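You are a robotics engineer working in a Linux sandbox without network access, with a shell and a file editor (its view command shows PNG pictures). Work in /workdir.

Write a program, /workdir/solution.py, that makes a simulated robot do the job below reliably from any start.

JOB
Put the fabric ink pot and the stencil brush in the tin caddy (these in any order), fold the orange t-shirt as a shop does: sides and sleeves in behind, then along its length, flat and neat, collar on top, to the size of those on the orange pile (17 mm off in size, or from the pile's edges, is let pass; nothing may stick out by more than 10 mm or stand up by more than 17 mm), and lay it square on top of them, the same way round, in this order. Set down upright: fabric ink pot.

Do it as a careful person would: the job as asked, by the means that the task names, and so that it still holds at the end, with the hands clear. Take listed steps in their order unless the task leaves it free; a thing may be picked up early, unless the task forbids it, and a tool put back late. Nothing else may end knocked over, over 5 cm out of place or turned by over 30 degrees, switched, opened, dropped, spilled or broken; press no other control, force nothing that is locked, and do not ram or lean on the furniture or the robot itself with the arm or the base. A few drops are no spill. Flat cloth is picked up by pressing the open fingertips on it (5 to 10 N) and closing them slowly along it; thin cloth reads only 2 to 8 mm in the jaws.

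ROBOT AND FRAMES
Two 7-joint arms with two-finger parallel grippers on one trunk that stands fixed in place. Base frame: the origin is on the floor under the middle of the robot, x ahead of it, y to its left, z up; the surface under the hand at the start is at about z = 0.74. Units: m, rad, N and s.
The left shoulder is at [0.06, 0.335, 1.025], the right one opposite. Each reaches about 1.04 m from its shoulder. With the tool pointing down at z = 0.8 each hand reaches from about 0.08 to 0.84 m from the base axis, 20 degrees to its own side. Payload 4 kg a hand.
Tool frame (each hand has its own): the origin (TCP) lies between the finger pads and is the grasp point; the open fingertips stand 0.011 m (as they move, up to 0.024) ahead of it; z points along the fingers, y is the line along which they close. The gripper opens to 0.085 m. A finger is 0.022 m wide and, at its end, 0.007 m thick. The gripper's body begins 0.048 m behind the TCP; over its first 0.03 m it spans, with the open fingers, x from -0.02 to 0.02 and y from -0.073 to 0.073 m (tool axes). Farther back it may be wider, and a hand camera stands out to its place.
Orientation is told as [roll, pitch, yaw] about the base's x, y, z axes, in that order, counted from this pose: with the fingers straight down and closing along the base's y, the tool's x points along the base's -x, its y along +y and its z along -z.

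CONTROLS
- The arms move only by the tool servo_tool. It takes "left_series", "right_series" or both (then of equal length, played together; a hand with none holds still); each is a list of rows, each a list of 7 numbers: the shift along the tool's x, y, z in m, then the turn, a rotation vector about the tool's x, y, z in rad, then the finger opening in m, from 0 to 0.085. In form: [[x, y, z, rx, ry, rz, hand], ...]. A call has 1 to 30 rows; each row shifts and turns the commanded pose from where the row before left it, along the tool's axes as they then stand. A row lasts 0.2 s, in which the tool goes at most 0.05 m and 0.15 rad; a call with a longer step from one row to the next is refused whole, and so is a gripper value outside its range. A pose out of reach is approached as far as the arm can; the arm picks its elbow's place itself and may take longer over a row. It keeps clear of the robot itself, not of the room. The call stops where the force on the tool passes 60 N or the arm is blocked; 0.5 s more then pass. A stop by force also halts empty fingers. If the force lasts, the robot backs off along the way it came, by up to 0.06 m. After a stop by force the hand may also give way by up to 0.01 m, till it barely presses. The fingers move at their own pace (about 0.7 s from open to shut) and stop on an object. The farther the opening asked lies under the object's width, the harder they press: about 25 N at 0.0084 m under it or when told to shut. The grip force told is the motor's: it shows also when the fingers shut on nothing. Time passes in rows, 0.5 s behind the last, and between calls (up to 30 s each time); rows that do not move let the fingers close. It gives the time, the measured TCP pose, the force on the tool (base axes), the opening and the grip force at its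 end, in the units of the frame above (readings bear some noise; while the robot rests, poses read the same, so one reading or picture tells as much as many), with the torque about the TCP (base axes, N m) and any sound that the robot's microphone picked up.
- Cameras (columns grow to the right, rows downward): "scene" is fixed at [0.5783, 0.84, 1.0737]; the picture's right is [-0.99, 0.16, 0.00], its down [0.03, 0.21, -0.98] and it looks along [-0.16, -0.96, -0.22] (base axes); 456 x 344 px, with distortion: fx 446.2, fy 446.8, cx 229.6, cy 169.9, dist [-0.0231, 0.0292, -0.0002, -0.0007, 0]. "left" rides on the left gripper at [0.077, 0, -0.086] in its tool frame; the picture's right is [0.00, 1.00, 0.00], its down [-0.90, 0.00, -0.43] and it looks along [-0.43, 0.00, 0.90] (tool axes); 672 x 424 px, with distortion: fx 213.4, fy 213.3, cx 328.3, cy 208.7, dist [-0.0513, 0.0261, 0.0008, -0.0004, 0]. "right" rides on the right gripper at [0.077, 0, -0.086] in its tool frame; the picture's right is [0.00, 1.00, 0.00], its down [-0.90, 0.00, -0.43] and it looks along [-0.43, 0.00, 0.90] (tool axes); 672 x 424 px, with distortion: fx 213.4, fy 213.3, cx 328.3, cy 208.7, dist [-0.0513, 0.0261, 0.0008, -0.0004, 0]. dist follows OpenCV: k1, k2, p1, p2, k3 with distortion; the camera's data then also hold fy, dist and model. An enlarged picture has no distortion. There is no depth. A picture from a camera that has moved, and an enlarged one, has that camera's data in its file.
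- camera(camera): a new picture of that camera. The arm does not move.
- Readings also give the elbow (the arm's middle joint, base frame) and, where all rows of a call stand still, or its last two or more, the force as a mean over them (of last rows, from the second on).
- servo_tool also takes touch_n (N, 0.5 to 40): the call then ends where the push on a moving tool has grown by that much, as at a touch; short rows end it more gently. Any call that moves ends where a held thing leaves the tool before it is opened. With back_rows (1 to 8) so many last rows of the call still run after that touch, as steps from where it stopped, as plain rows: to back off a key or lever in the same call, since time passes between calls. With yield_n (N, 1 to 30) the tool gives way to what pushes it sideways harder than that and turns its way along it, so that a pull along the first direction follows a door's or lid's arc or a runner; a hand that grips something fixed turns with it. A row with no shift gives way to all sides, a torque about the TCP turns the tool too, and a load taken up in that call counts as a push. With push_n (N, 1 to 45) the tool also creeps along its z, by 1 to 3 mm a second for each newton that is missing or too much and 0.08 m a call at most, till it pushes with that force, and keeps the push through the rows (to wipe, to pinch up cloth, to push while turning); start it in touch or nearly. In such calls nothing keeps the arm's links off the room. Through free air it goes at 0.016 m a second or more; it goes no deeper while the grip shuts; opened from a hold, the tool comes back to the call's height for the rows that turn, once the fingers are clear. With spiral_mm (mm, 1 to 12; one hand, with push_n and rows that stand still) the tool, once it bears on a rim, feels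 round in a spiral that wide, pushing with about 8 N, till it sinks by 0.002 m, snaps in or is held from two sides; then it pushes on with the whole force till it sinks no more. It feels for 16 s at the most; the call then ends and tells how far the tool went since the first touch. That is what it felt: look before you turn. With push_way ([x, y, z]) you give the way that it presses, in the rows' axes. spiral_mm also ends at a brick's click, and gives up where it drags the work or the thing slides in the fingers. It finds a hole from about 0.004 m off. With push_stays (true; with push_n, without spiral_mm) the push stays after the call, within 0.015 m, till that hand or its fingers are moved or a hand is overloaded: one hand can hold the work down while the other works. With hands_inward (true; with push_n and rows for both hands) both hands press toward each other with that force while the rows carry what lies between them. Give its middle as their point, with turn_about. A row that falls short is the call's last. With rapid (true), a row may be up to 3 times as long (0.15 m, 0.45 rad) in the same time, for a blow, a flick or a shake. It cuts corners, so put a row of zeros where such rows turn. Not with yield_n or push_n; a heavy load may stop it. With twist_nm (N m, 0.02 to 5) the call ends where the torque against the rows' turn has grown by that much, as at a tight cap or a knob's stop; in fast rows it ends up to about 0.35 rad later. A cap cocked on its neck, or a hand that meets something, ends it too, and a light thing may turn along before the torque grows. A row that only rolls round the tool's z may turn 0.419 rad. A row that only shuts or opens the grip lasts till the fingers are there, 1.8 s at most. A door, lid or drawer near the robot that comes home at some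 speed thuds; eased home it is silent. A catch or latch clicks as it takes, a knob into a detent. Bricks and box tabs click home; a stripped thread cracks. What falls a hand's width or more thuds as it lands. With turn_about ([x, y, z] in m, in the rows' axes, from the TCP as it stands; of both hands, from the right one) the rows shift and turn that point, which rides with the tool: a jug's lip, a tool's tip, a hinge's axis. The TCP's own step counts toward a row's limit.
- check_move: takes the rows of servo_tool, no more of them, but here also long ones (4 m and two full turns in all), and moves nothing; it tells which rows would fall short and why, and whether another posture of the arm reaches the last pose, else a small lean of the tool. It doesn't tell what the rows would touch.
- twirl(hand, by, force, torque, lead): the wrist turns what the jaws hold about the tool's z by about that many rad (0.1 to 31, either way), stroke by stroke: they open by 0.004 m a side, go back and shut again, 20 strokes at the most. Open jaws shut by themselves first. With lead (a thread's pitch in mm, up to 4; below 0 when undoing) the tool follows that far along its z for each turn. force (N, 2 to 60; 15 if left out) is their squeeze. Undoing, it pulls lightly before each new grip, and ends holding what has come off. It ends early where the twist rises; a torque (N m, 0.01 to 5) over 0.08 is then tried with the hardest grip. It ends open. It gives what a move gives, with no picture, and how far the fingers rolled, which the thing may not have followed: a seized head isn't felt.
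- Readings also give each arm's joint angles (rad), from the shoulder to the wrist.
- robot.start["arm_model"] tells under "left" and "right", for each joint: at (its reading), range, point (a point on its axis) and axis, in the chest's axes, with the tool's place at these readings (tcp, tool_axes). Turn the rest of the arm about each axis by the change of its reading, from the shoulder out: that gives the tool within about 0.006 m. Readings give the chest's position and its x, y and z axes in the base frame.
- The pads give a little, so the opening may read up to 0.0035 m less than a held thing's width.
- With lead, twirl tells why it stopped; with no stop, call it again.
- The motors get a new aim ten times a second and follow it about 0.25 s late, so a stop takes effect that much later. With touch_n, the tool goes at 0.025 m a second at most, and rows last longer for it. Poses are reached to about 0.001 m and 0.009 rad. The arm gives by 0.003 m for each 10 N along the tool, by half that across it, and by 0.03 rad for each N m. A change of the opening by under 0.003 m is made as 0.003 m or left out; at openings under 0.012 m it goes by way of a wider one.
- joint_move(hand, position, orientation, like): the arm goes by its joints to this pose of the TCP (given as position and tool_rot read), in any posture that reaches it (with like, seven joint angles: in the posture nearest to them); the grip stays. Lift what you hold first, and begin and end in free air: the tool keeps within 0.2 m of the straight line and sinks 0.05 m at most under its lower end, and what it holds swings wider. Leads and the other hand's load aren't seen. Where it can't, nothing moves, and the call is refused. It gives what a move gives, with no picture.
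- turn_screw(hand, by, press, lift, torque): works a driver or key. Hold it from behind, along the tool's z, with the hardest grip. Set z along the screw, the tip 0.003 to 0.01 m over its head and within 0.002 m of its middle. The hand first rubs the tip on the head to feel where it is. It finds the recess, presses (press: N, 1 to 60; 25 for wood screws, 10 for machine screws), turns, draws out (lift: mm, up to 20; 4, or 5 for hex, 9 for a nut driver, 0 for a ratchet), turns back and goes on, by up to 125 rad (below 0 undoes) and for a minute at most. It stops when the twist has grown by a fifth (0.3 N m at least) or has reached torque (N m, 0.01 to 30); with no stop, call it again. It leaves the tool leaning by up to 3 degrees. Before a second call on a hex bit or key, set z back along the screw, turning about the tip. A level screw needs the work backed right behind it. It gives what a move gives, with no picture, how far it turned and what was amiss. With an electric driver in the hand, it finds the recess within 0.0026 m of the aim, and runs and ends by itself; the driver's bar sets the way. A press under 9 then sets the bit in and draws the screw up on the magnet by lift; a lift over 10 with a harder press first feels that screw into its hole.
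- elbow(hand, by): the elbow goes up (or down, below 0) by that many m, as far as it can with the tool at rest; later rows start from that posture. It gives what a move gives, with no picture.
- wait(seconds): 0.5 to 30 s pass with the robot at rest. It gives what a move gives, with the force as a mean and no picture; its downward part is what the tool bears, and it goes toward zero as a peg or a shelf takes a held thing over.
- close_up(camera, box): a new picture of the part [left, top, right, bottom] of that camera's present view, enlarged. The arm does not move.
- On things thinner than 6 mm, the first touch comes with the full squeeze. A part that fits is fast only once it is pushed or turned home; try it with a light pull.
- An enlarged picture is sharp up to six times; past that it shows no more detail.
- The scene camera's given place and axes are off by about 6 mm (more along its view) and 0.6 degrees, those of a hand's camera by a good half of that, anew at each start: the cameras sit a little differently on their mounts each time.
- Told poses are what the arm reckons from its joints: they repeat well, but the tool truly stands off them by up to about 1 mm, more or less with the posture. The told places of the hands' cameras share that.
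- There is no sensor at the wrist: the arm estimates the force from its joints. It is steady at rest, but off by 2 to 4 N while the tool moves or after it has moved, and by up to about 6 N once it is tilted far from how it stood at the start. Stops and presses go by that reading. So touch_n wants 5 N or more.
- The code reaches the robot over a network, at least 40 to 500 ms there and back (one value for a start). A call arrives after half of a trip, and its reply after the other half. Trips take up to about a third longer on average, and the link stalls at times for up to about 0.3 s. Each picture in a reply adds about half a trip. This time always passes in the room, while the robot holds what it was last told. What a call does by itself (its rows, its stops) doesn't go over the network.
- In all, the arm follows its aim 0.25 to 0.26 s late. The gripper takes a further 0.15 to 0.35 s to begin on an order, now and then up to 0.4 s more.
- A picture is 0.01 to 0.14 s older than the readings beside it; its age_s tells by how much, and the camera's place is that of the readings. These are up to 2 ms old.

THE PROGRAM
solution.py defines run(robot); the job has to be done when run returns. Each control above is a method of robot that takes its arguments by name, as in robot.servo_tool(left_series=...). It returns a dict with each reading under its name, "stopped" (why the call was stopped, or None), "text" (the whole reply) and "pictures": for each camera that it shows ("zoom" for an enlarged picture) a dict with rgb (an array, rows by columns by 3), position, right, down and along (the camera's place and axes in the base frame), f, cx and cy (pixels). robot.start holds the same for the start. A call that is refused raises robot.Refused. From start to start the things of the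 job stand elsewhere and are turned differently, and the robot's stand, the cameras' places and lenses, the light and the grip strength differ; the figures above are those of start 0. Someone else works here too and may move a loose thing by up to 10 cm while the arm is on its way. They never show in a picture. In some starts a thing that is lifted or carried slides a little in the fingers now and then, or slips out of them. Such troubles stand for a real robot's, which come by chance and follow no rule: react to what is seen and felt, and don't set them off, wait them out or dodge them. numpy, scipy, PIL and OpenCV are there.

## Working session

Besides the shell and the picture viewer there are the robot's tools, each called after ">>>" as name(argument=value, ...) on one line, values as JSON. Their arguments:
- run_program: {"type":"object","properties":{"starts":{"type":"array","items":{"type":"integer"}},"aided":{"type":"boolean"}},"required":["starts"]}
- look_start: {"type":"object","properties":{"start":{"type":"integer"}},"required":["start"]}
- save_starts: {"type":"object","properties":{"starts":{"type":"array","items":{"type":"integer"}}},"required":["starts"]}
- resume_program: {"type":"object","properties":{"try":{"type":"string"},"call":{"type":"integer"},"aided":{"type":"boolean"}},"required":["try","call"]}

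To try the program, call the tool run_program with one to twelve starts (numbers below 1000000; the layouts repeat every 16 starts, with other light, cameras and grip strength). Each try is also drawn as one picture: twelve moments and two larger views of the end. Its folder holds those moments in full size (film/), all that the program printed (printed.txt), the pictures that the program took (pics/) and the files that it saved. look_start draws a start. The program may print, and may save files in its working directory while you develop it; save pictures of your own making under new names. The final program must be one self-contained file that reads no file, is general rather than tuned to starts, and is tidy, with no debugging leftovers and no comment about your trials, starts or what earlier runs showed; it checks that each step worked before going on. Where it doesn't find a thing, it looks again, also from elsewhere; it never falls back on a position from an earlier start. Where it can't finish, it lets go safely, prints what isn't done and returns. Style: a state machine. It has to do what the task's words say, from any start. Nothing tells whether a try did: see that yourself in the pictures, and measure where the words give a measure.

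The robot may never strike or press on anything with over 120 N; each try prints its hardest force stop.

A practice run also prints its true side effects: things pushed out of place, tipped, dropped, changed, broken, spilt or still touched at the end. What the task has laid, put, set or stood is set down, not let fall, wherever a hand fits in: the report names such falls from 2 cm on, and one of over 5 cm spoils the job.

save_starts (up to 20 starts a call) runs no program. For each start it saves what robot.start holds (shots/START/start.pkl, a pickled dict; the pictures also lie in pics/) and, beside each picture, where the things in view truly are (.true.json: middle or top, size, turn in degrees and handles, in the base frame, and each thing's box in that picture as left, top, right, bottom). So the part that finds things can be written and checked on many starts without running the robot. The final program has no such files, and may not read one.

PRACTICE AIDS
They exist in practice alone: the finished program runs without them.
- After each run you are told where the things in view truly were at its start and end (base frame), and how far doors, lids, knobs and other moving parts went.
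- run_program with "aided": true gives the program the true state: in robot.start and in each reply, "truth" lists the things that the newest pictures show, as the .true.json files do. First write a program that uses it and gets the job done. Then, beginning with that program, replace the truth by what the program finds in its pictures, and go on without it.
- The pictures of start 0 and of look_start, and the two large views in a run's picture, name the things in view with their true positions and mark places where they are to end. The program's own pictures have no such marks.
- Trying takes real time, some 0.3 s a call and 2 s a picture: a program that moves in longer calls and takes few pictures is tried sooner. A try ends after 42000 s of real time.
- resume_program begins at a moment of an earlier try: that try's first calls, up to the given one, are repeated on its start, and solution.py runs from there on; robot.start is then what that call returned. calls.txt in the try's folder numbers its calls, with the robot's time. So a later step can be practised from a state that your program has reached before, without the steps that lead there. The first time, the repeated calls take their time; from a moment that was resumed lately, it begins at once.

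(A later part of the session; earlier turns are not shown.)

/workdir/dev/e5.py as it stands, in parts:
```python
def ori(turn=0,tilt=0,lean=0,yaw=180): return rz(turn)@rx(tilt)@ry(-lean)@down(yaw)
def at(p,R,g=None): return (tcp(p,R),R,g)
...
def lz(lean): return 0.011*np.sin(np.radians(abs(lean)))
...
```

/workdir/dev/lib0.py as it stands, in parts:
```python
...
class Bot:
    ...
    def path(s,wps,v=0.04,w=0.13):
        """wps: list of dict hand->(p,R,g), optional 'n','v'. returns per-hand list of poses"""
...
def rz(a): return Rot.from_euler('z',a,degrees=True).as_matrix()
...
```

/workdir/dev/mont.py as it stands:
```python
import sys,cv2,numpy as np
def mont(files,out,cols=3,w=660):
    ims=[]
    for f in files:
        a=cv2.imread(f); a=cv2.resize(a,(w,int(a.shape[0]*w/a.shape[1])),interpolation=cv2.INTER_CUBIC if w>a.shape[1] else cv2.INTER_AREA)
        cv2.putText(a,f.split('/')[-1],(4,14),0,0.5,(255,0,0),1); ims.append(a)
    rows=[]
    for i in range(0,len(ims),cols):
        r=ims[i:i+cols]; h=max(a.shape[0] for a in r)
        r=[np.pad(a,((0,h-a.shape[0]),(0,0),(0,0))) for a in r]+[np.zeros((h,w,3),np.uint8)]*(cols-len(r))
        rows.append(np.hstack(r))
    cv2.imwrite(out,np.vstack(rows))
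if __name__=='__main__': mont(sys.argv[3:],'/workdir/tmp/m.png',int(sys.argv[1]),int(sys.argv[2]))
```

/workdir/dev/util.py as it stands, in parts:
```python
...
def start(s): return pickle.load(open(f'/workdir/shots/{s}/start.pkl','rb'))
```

```bash
cd /workdir; ls runs/007_start1/pics/*.png runs/007_start2/pics/*.png | tr '\n' ' '; python3 dev/mont.py 3 660 $(ls runs/007_start1/pics/*.png | tail -n +4); sed -n '/\[10\]/,/\[16\]/p' runs/007_start1/printed.txt | cut -c1-260;  sed -n '/\[10\]/,/\[16\]/p' runs/007_start2/printed.txt | cut -c1-260
```

```text
runs/007_start1/pics/000_left.png runs/007_start1/pics/000_right.png runs/007_start1/pics/000_scene.png runs/007_start1/pics/021_scene.png runs/007_start1/pics/023_scene.png runs/007_start1/pics/025_left.png runs/007_start1/pics/026_right.png runs/007_start1/pics/027_scene.png runs/007_start1/pics/028_zoom.png runs/007_start1/pics/032_left.png runs/007_start1/pics/033_right.png runs/007_start1/pics/035_scene.png runs/007_start2/pics/000_left.png runs/007_start2/pics/000_right.png runs/007_start2/pics/000_scene.png runs/007_start2/pics/020_scene.png runs/007_start2/pics/022_scene.png runs/007_start2/pics/024_left.png runs/007_start2/pics/025_right.png runs/007_start2/pics/026_scene.png runs/007_start2/pics/027_zoom.png runs/007_start2/pics/031_left.png runs/007_start2/pics/032_right.png runs/007_start2/pics/035_scene.png runs/007_start2/pics/038_left.png runs/007_start2/pics/039_right.png runs/007_start2/pics/040_scene.png runs/007_start2/pics/041_zoom.png [10] t=49.8 real=56 servo_tool approach 
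    l [0.436 0.087 0.771] F [-0.8, 0.5, -0.5] w 0.0364 gf 0.1 el [0.29 0.2  1.35] q [ 0.5  0.7 -0.1  2.   0.4  0.4 -1. ]
    r [0.806 0.087 0.772] F [0.1, -0.6, -0.5] w 0.0357 gf 0.1 el [ 0.36 -0.05  1.12] q [ 0.8  1.3  0.5  0.6 -0.1  0.8 -0.7]
[11] t=57.6 real=224 servo_tool pinch 
    l [0.439 0.086 0.767] F [1.5, 2.1, 6.4] w 0.0037 gf 27.0 el [0.29 0.2  1.35] q [ 0.5  0.7 -0.1  2.   0.4  0.4 -1. ]
    r [0.815 0.089 0.769] F [-1.3, 0.9, 7.2] w 0.0044 gf 4.7 el [ 0.37 -0.06  1.11] q [ 0.7  1.4  0.5  0.5 -0.1  0.8 -0.7]
[12] t=66.0 real=368 servo_tool lift 
    l [0.765 0.233 1.114] F [-1.8, 2.0, -0.9] w 0.0037 gf 26.6 el [0.36 0.5  1.27] q [-0.5  1.  -1.6  1.2  1.4  1.2  0.8]
    r [ 0.768 -0.141  1.113] F [0.7, 1.1, -1.0] w 0.0044 gf 4.1 el [ 0.29 -0.08  1.27] q [ 0.9  0.9  1.1  0.7 -0.2  1.2 -2. ]
    TRUTH {'corners': [[0.789, -0.188, 1.066], [0.802, 0.256, 1.049], [0.77, 0.25, 1.104], [0.788, -0.189, 0.958]], 'top_z': 1.107, 'own_corners': [[0.802, 0.256, 1.049], [0.786, 0.258, 0.855], [0.765, -0.084, 0.763], [0.81, -0.092, 0.957]], 'neck': [0.79, -0.
[14] t=71.1 real=418 servo_tool lay 
    l [0.416 0.233 0.782] F [-0.2, 0.9, 0.6] w 0.0031 gf 27.1 el [0.36 0.57 1.19] q [-0.6  1.2 -1.4  2.3  1.6  1.1 -0.1]
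    r [ 0.416 -0.14   0.783] F [-0.7, 0.2, 1.4] w 0.0044 gf 3.2 el [ 0.14 -0.    1.28] q [ 1.4  0.9  0.9  1.9 -0.3  0.7 -2. ]
    TRUTH {'corners': [[0.736, -0.083, 0.746], [0.655, 0.255, 0.751], [0.414, 0.254, 0.752], [0.423, -0.173, 0.745]], 'top_z': 0.771, 'own_corners': [[0.475, 0.255, 0.748], [0.648, 0.255, 0.742], [0.736, -0.083, 0.746], [0.563, -0.093, 0.749]], 'neck': [0.495,
[16] t=75.5 real=438 servo_tool release 
[10] t=49.7 real=52 servo_tool approach 
    l [0.437 0.087 0.771] F [-0.2, 1.5, -1.2] w 0.0236 gf 0.1 el [0.29 0.19 1.35] q [ 0.6  0.7 -0.1  2.   0.3  0.4 -0.9]
    r [0.808 0.087 0.772] F [2.1, -1.5, 0.0] w 0.024 gf 0.1 el [ 0.36 -0.06  1.12] q [ 0.7  1.3  0.5  0.6 -0.1  0.8 -0.7]
[11] t=53.4 real=132 servo_tool pinch 
    l [0.44  0.086 0.767] F [3.0, 0.3, 7.0] w 0.0015 gf 19.9 el [0.29 0.19 1.35] q [ 0.6  0.7 -0.1  2.   0.4  0.4 -0.9]
    r [0.818 0.089 0.768] F [-1.4, -1.0, 9.7] w 0.0024 gf 20.6 el [ 0.37 -0.06  1.1 ] q [ 0.7  1.4  0.5  0.5 -0.1  0.8 -0.7]
[12] t=62.1 real=299 servo_tool lift 
    l [0.767 0.236 1.113] F [-0.2, -0.9, 0.0] w 0.0015 gf 20.1 el [0.33 0.48 1.31] q [-0.5  0.8 -1.3  1.2  1.1  1.   0.9]
    r [ 0.768 -0.14   1.113] F [1.5, -0.5, -1.7] w 0.0024 gf 20.3 el [ 0.29 -0.08  1.27] q [ 0.9  0.9  1.1  0.7 -0.2  1.2 -2. ]
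    TRUTH {'corners': [[0.799, 0.251, 1.061], [0.778, 0.256, 1.101], [0.786, -0.192, 0.954], [0.791, -0.187, 0.961]], 'top_z': 1.101, 'own_corners': [[0.802, 0.246, 1.038], [0.828, 0.205, 0.85], [0.781, -0.086, 0.758], [0.82, -0.093, 0.953]], 'neck': [0.791, -
[14] t=67.0 real=350 servo_tool lay 
    l [0.416 0.234 0.78 ] F [1.2, 1.3, 0.3] w 0.0015 gf 19.5 el [0.33 0.5  1.3 ] q [-0.5  0.9 -1.   2.3  1.5  0.6 -0. ]
    r [ 0.417 -0.14   0.781] F [1.7, -2.3, -1.2] w 0.0024 gf 20.4 el [ 0.15 -0.01  1.28] q [ 1.3  0.9  0.8  1.9 -0.3  0.7 -2.1]
    TRUTH {'corners': [[0.738, -0.09, 0.742], [0.719, 0.167, 0.758], [0.421, 0.257, 0.755], [0.424, -0.173, 0.745]], 'top_z': 0.781, 'own_corners': [[0.479, 0.237, 0.744], [0.664, 0.201, 0.742], [0.738, -0.09, 0.742], [0.563, -0.082, 0.749]], 'neck': [0.496, -
[16] t=71.3 real=365 servo_tool release 
```

View /workdir/tmp/m.png

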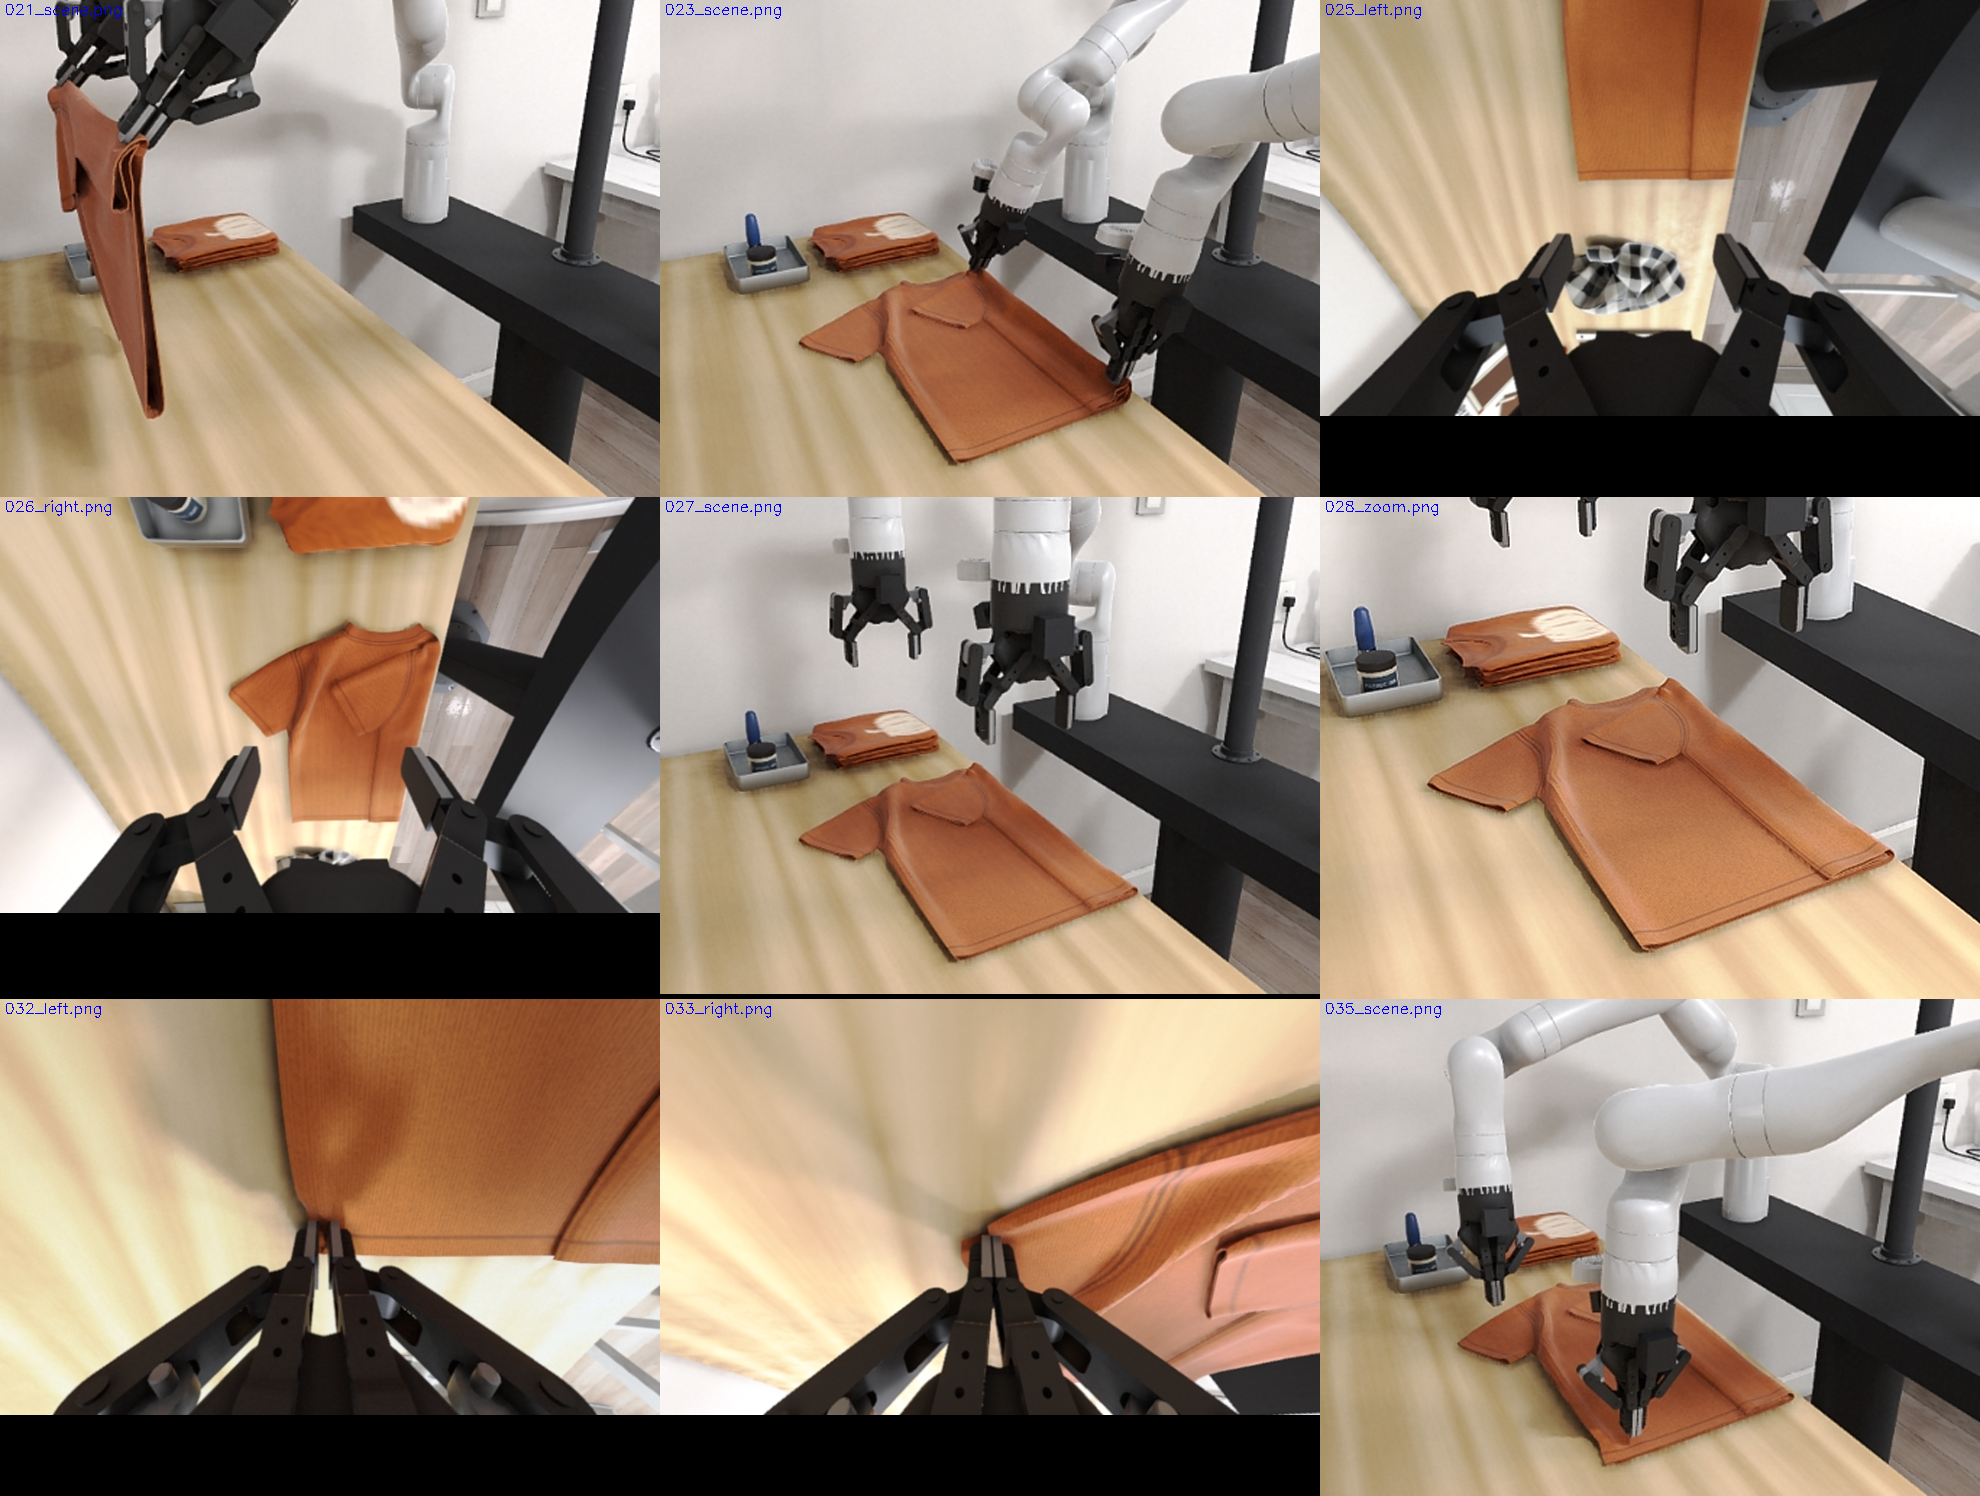

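```bash
cd /workdir; python3 dev/mont.py 3 660 runs/007_start2/pics/0{20_scene,25_right,27_zoom,31_left,32_right,35_scene,38_left,39_right,41_zoom}.png
```

```text
(no output)
```

View /workdir/tmp/m.png

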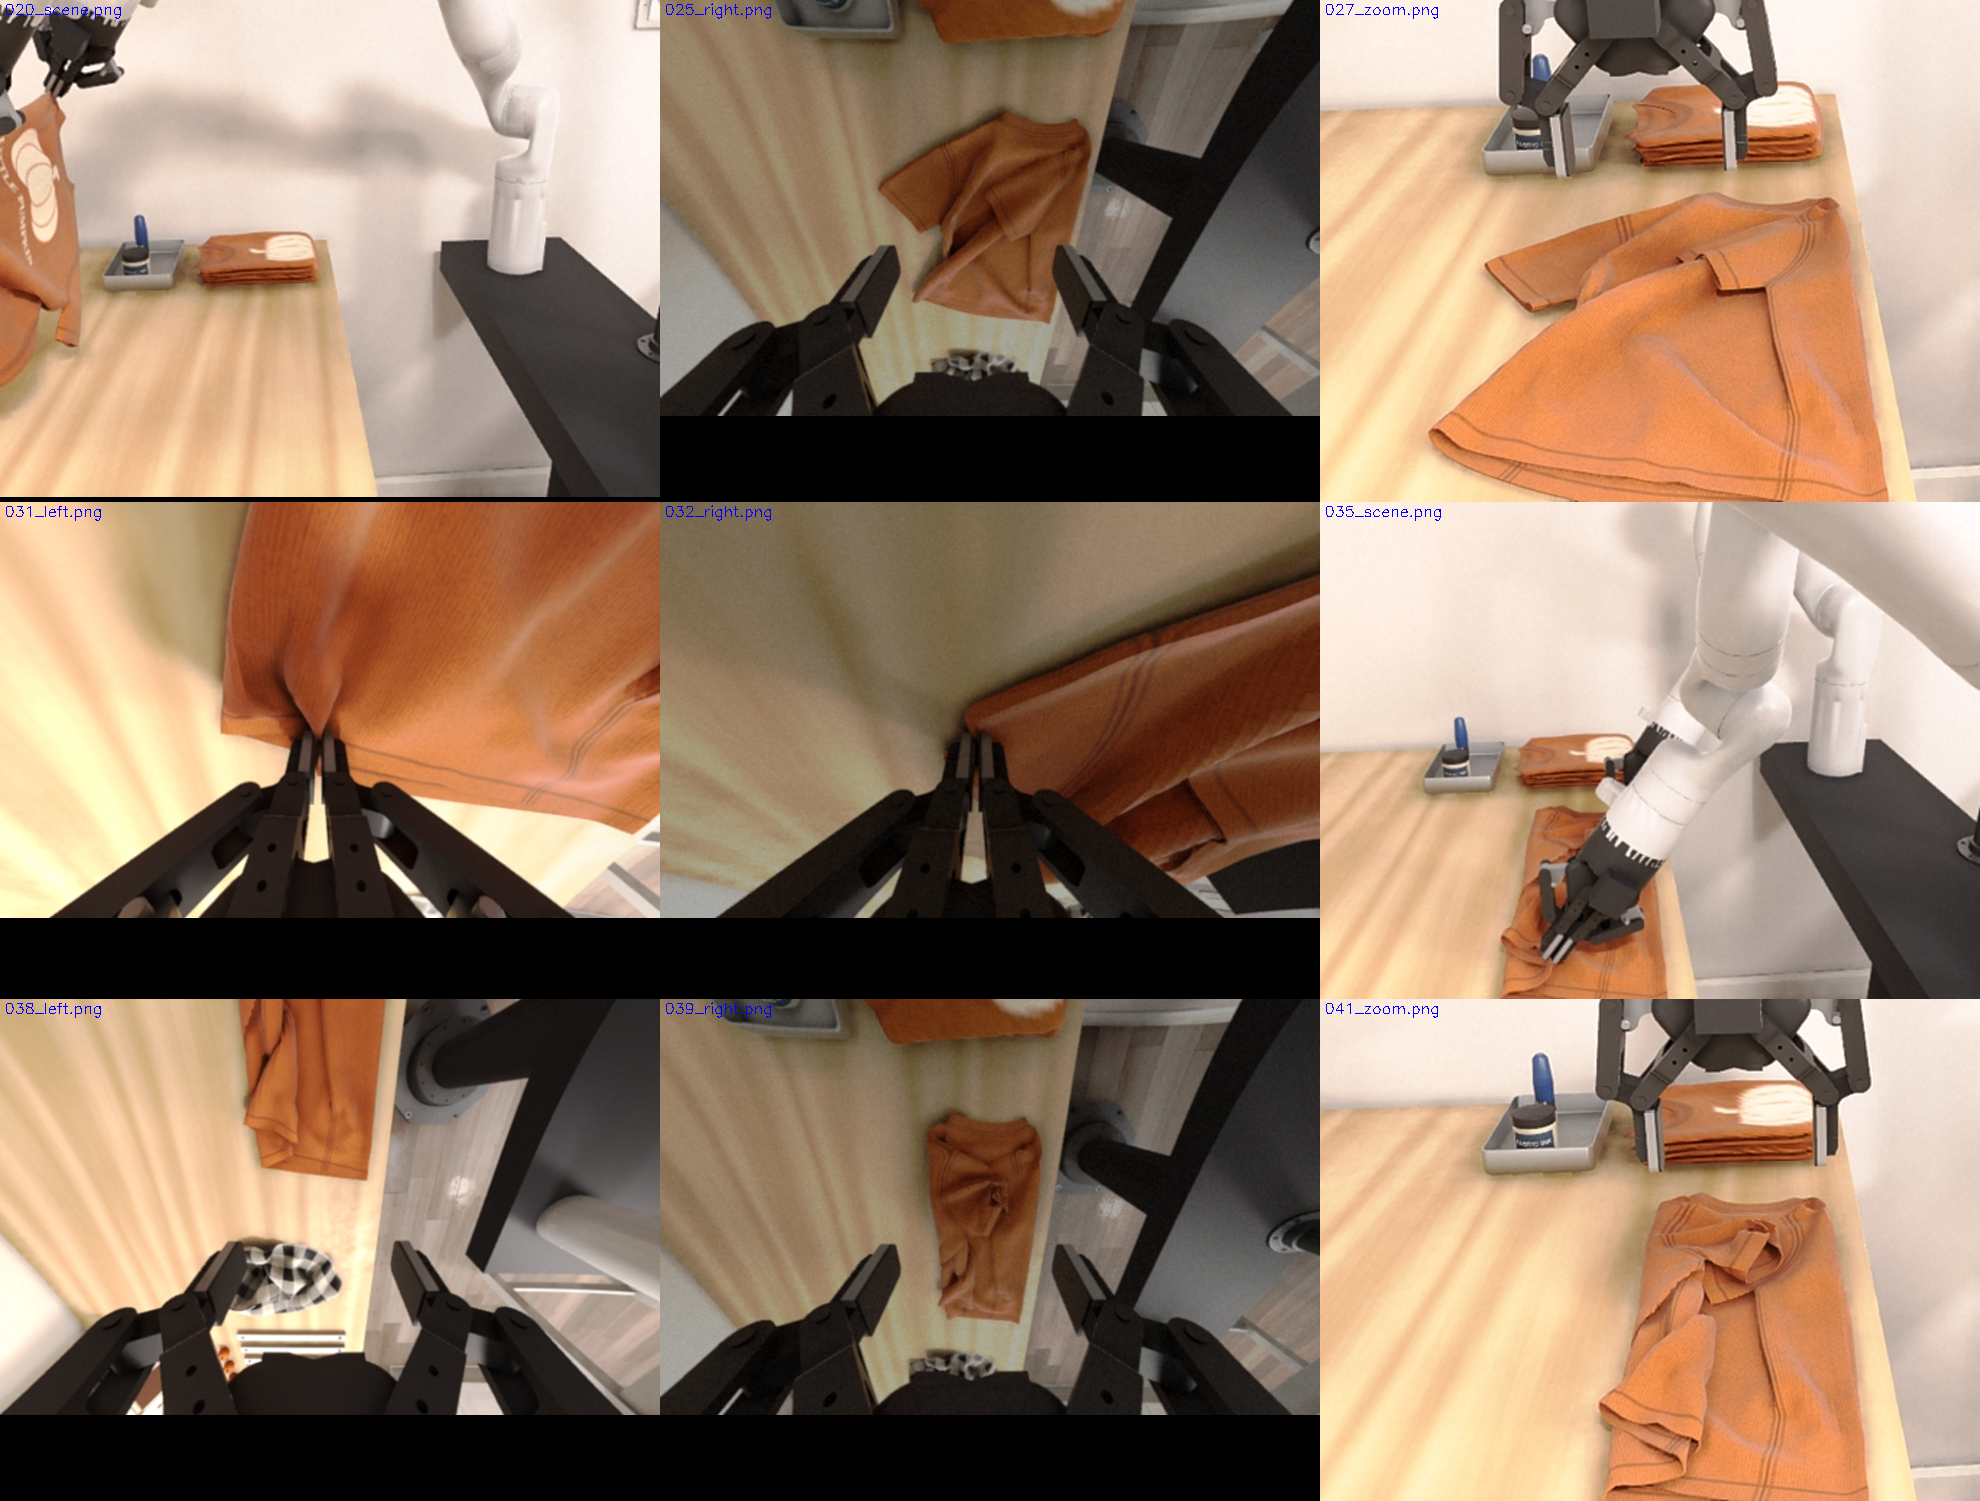

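```bash
cd /workdir
grep TRUTH runs/003_start1/printed.txt | tail -1 | cut -c1-400; grep TRUTH runs/003_start12/printed.txt | tail -1| cut -c1-400; grep -h -A2 pinch runs/003_start1/printed.txt runs/003_start12/printed.txt runs/004_start12/printed.txt runs/005_start12/printed.txt | cut -c1-140; python3 dev/mont.py 2 660 $(ls runs/003_start1/pics/*.png | tail -2) $(ls runs/003_start12/pics/*.png | tail -2)
```

```text
    TRUTH {'centre': [0.645, 0.006, 0.745], 'corners': [[0.832, -0.114, 0.747], [0.762, 0.224, 0.743], [0.413, 0.14, 0.742], [0.418, -0.118, 0.753]], 'top_z': 0.762, 'own_corners': [[0.413, 0.14, 0.742], [0.417, -0.058, 0.741], [0.746, -0.009, 0.741], [0.762, 0.224, 0.743]], 'lies_open': 0.78, 'neck': [0.842, -0.024, 0.751]}
    TRUTH {'centre': [0.645, 0.081, 0.748], 'corners': [[0.839, 0.011, 0.752], [0.828, 0.18, 0.742], [0.412, 0.166, 0.752], [0.421, -0.019, 0.752]], 'top_z': 0.766, 'own_corners': [[0.413, 0.101, 0.742], [0.418, 0.043, 0.741], [0.761, 0.1, 0.745], [0.746, 0.05, 0.741]], 'lies_open': 0.52, 'neck': [0.838, 0.083, 0.742]}
[4] t=8.8 real=6 servo_tool pinch stop=None
     left [0.8079, 0.0859, 0.8591] [-0.003, -0.52, -0.003] F [-0.9, 1.1, -0.3] w 0.0 gf 22.0 el [0.4066, 0.2411, 1.2459]
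     right [0.4377, 0.0593, 0.8649] [0.004, 0.002, 0.007] F [-0.2, 0.1, -0.4] w 0.0 gf 21.8 el [0.154, 0.0802, 1.0422]
--
[17] t=27.7 real=56 servo_tool pinch stop=None
     left [0.8114, -0.0982, 0.7679] [-0.004, -0.525, 0.007] F [-1.3, 1.9, 6.5] w 0.0031 gf 26.6 el [0.4059, 0.0918, 1.0478]
     right [0.4405, -0.0968, 0.7664] [0.002, -0.005, -0.003] F [-0.6, -2.6, 7.9] w 0.0031 gf 26.8 el [0.175, 0.0728, 1.0659]
--
[4] t=12.6 real=73 servo_tool pinch stop=None
     left [0.8115, 0.087, 0.7691] [-0.003, -0.532, 0.0] F [-1.3, -1.0, 7.2] w 0.0031 gf 22.9 el [0.428, 0.2289, 1.2021]
     right [0.4412, 0.089, 0.7663] [0.009, -0.002, -0.005] F [0.5, 0.2, 6.8] w 0.0052 gf 3.4 el [0.387, -0.1759, 1.241]
--
[17] t=28.8 real=196 servo_tool pinch stop=None
     left [0.8094, -0.0108, 0.7691] [-0.002, -0.538, -0.002] F [0.3, 1.2, 6.9] w 0.0023 gf 22.8 el [0.423, 0.166, 1.1601]
     right [0.4383, -0.0095, 0.7663] [0.0, -0.009, 0.005] F [-2.2, 1.5, 7.4] w 0.0039 gf 22.8 el [0.3831, -0.243, 1.2801]
--
[10] t=71.2 real=100 servo_tool pinch 
    l [0.628 0.146 0.77 ] F [-1.0, 0.2, 8.0] w 0.0047 gf 5.5 el [0.41 0.36 1.26] q [-0.1  1.  -0.2  1.4 -0.5  0.8 -1.3]
    r [0.629 0.014 0.769] F [-2.0, -0.3, 6.8] w 0.0031 gf 22.7 el [ 0.39 -0.14  1.21] q [ 0.5  1.1 -0.   0.9  0.   1.1  1. ]
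```

View /workdir/tmp/m.png

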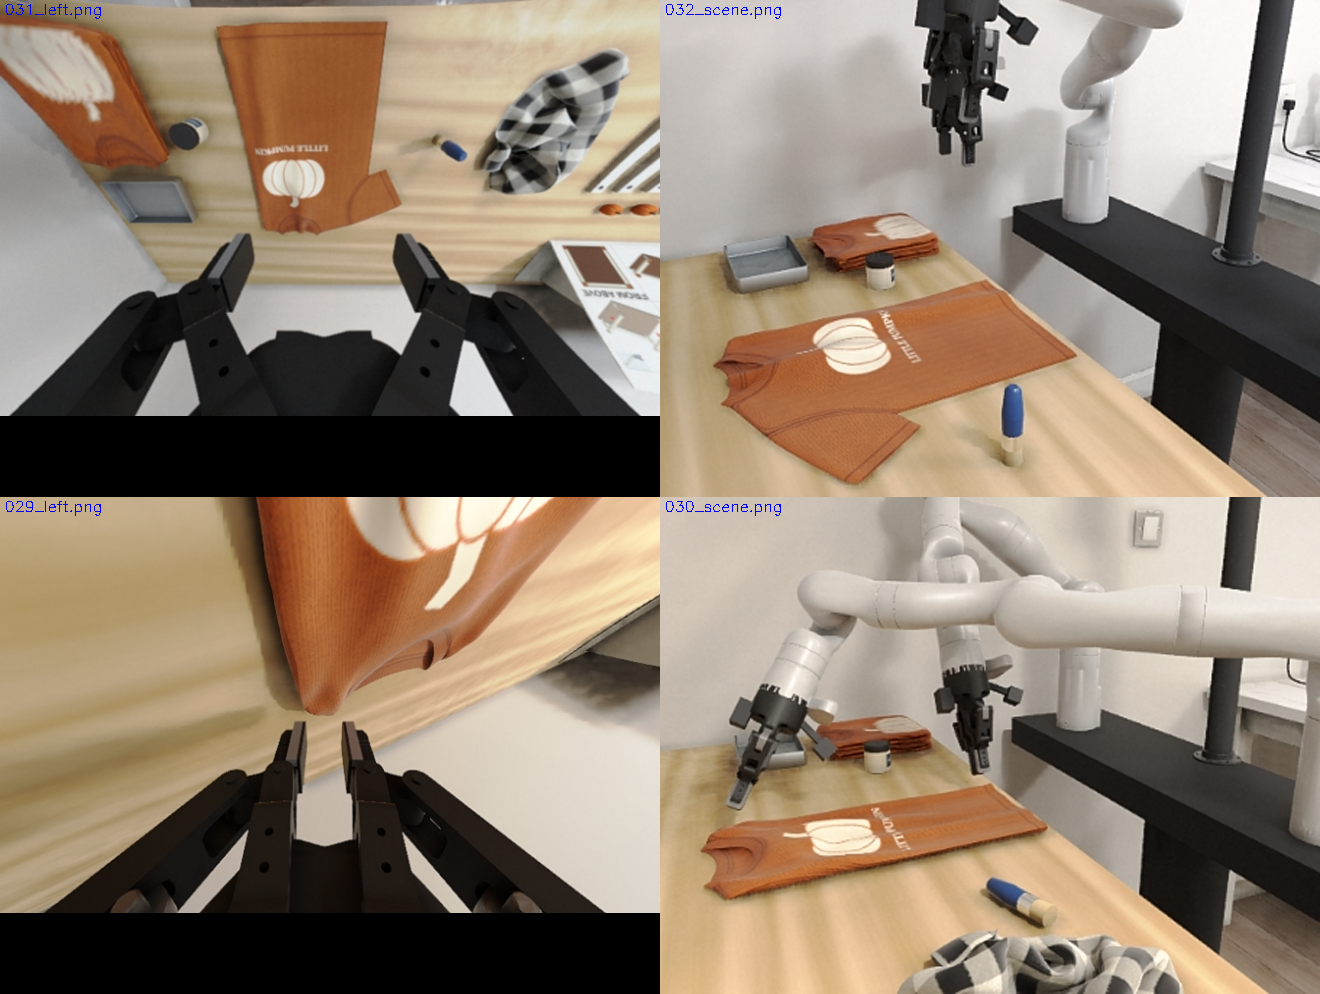

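```bash
cd /workdir; head -c 1500 runs/007_start1/calls.txt; echo; sed -n '13,22p' runs/007_start1/calls.txt | cut -c1-200
cat > dev/sim.py <<'E'
# offline servo model
import numpy as np, cv2, pickle, sys
sys.path.insert(0,'/workdir/dev')
from lib0 import *
S=pickle.load(open('/workdir/shots/1/start.pkl','rb')); M=S['arm_model']; C=np.array(S['chest position'])
def fk(h,q):
    m=M[h]; R=np.eye(3); t=np.zeros(3); pts=[]; ax=[]
    for i in range(7):
        p=np.array(m['point'][i]); pts.append(R@p+t+C); ax.append(R@np.array(m['axis'][i]))
        Q=cv2.Rodrigues(np.array(m['axis'][i])*(q[i]-m['at'][i]))[0]
        t=R@(p-Q@p)+t; R=R@Q
    return R@np.array(m['tcp'])+t+C, R@np.array(m['tool_axes']).T, np.array(pts), np.array(ax)
def track(h,q,p,R,W=np.ones(7)):
    q=np.array(q,float)
    for _ in range(30):
        a,B,P,A=fk(h,q); e=np.r_[p-a,0.3*cv2.Rodrigues(R@B.T)[0].ravel()]
        if np.linalg.norm(e)<1e-4: break
        J=np.vstack([np.cross(A,a-P).T,0.3*A.T])*W
        q+=W*(J.T@np.linalg.solve(J@J.T+1e-4*np.eye(6),e))
    return q,np.linalg.norm(e)
if __name__=='__main__':
    exec(open('/workdir/dev/e5.py').read())
    np.set_printoptions(precision=2,suppress=True,linewidth=150)
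    L=0.19
    def both(x,y,z,turn=0,tilt=0,g=None,far=35,near=8,**k):
        c=np.array([x,y,z]); u=rz(turn)[:,0]
        return {'right':at(c+u*L+[0,0,lz(far)],ori(turn,tilt,far),g),'left':at(c-u*L+[0,0,lz(near)],ori(turn,tilt,near),g),**k}
    class B(Bot):
        def __init__(s,q): s.q=q; s.grip={'left':0,'right':0}
        def pose(s,h): return fk(h,s.q[h])[:2]
    b=B({'left':[0.5,0.7,-0.1,2.0,0.4,0.4,-1.0],'right':[0.7,1.4,0.5,0.5,-0.1,0.8,-0.7]})
    for wps in ([both(0.63,0.087,0.747)],[both(0.62,0.02,0.90,-5),both(0.60,0.0,1.02,-25,10),both(0.58,0.02,1.11,-55,25,far=30),both(0.66,0.04,1.115,-90,40,far=25),both(0.78,0.04,1.10,-90,40,far=25)],[both(0.755,0.04,1.08,-90,40,far=25),both(0.45,0.04,0.79,-90,20,far=25),both(0.42,0.04,0.757,-90,10,far=25)]):
        P=b.path(wps,v=0.03)
        for h in P:
            for p,R,g in P[h]: b.q[h],e=track(h,b.q[h],p,R)
            print(h,b.q[h],fk(h,b.q[h])[2][3],e)
E
python3 dev/sim.py
```

```text
1 8.9 s joint_move
2 16.6 s joint_move
3 24.4 s servo_tool
4 27.4 s servo_tool
5 31.4 s servo_tool
6 35.0 s servo_tool
7 42.5 s servo_tool
8 44.4 s servo_tool
9 46.8 s servo_tool
10 49.8 s servo_tool
11 57.6 s servo_tool
12 66.0 s servo_tool
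13 66.3 s camera
14 71.1 s servo_tool
15 71.3 s camera
16 75.5 s servo_tool
17 75.8 s camera
18 76.2 s camera
19 76.7 s camera
20 77.1 s close_up
21 80.4 s servo_tool
22 87.4 s servo_tool
23 87.7 s camera
24 88.2 s camera
25 89.9 s servo_tool
26 90.2 s camera

13 66.3 s camera
14 71.1 s servo_tool
15 71.3 s camera
16 75.5 s servo_tool
17 75.8 s camera
18 76.2 s camera
19 76.7 s camera
20 77.1 s close_up
21 80.4 s servo_tool
22 87.4 s servo_tool
left [ 0.54  0.68 -0.12  1.96  0.4   0.42 -1.  ] [0.29 0.2  1.35] 6.010180529567096e-07
right [ 0.75  1.34  0.48  0.59 -0.1   0.76 -0.69] [ 0.37 -0.06  1.12] 3.2935077616701966e-06
left [-0.06  0.52 -0.29  1.2   0.14  0.74  1.41] [0.27 0.35 1.39] 6.18606583756393e-06
right [ 0.86  0.91  1.05  0.74 -0.16  1.23 -2.  ] [ 0.29 -0.08  1.28] 3.3227391257089944e-05
left [ 0.    0.56 -0.23  2.3   0.16  0.09  1.25] [0.28 0.34 1.38] 6.235336411186869e-06
right [ 1.33  0.9   0.82  1.89 -0.26  0.73 -2.09] [ 0.15 -0.01  1.28] 2.617389265621697e-06
```

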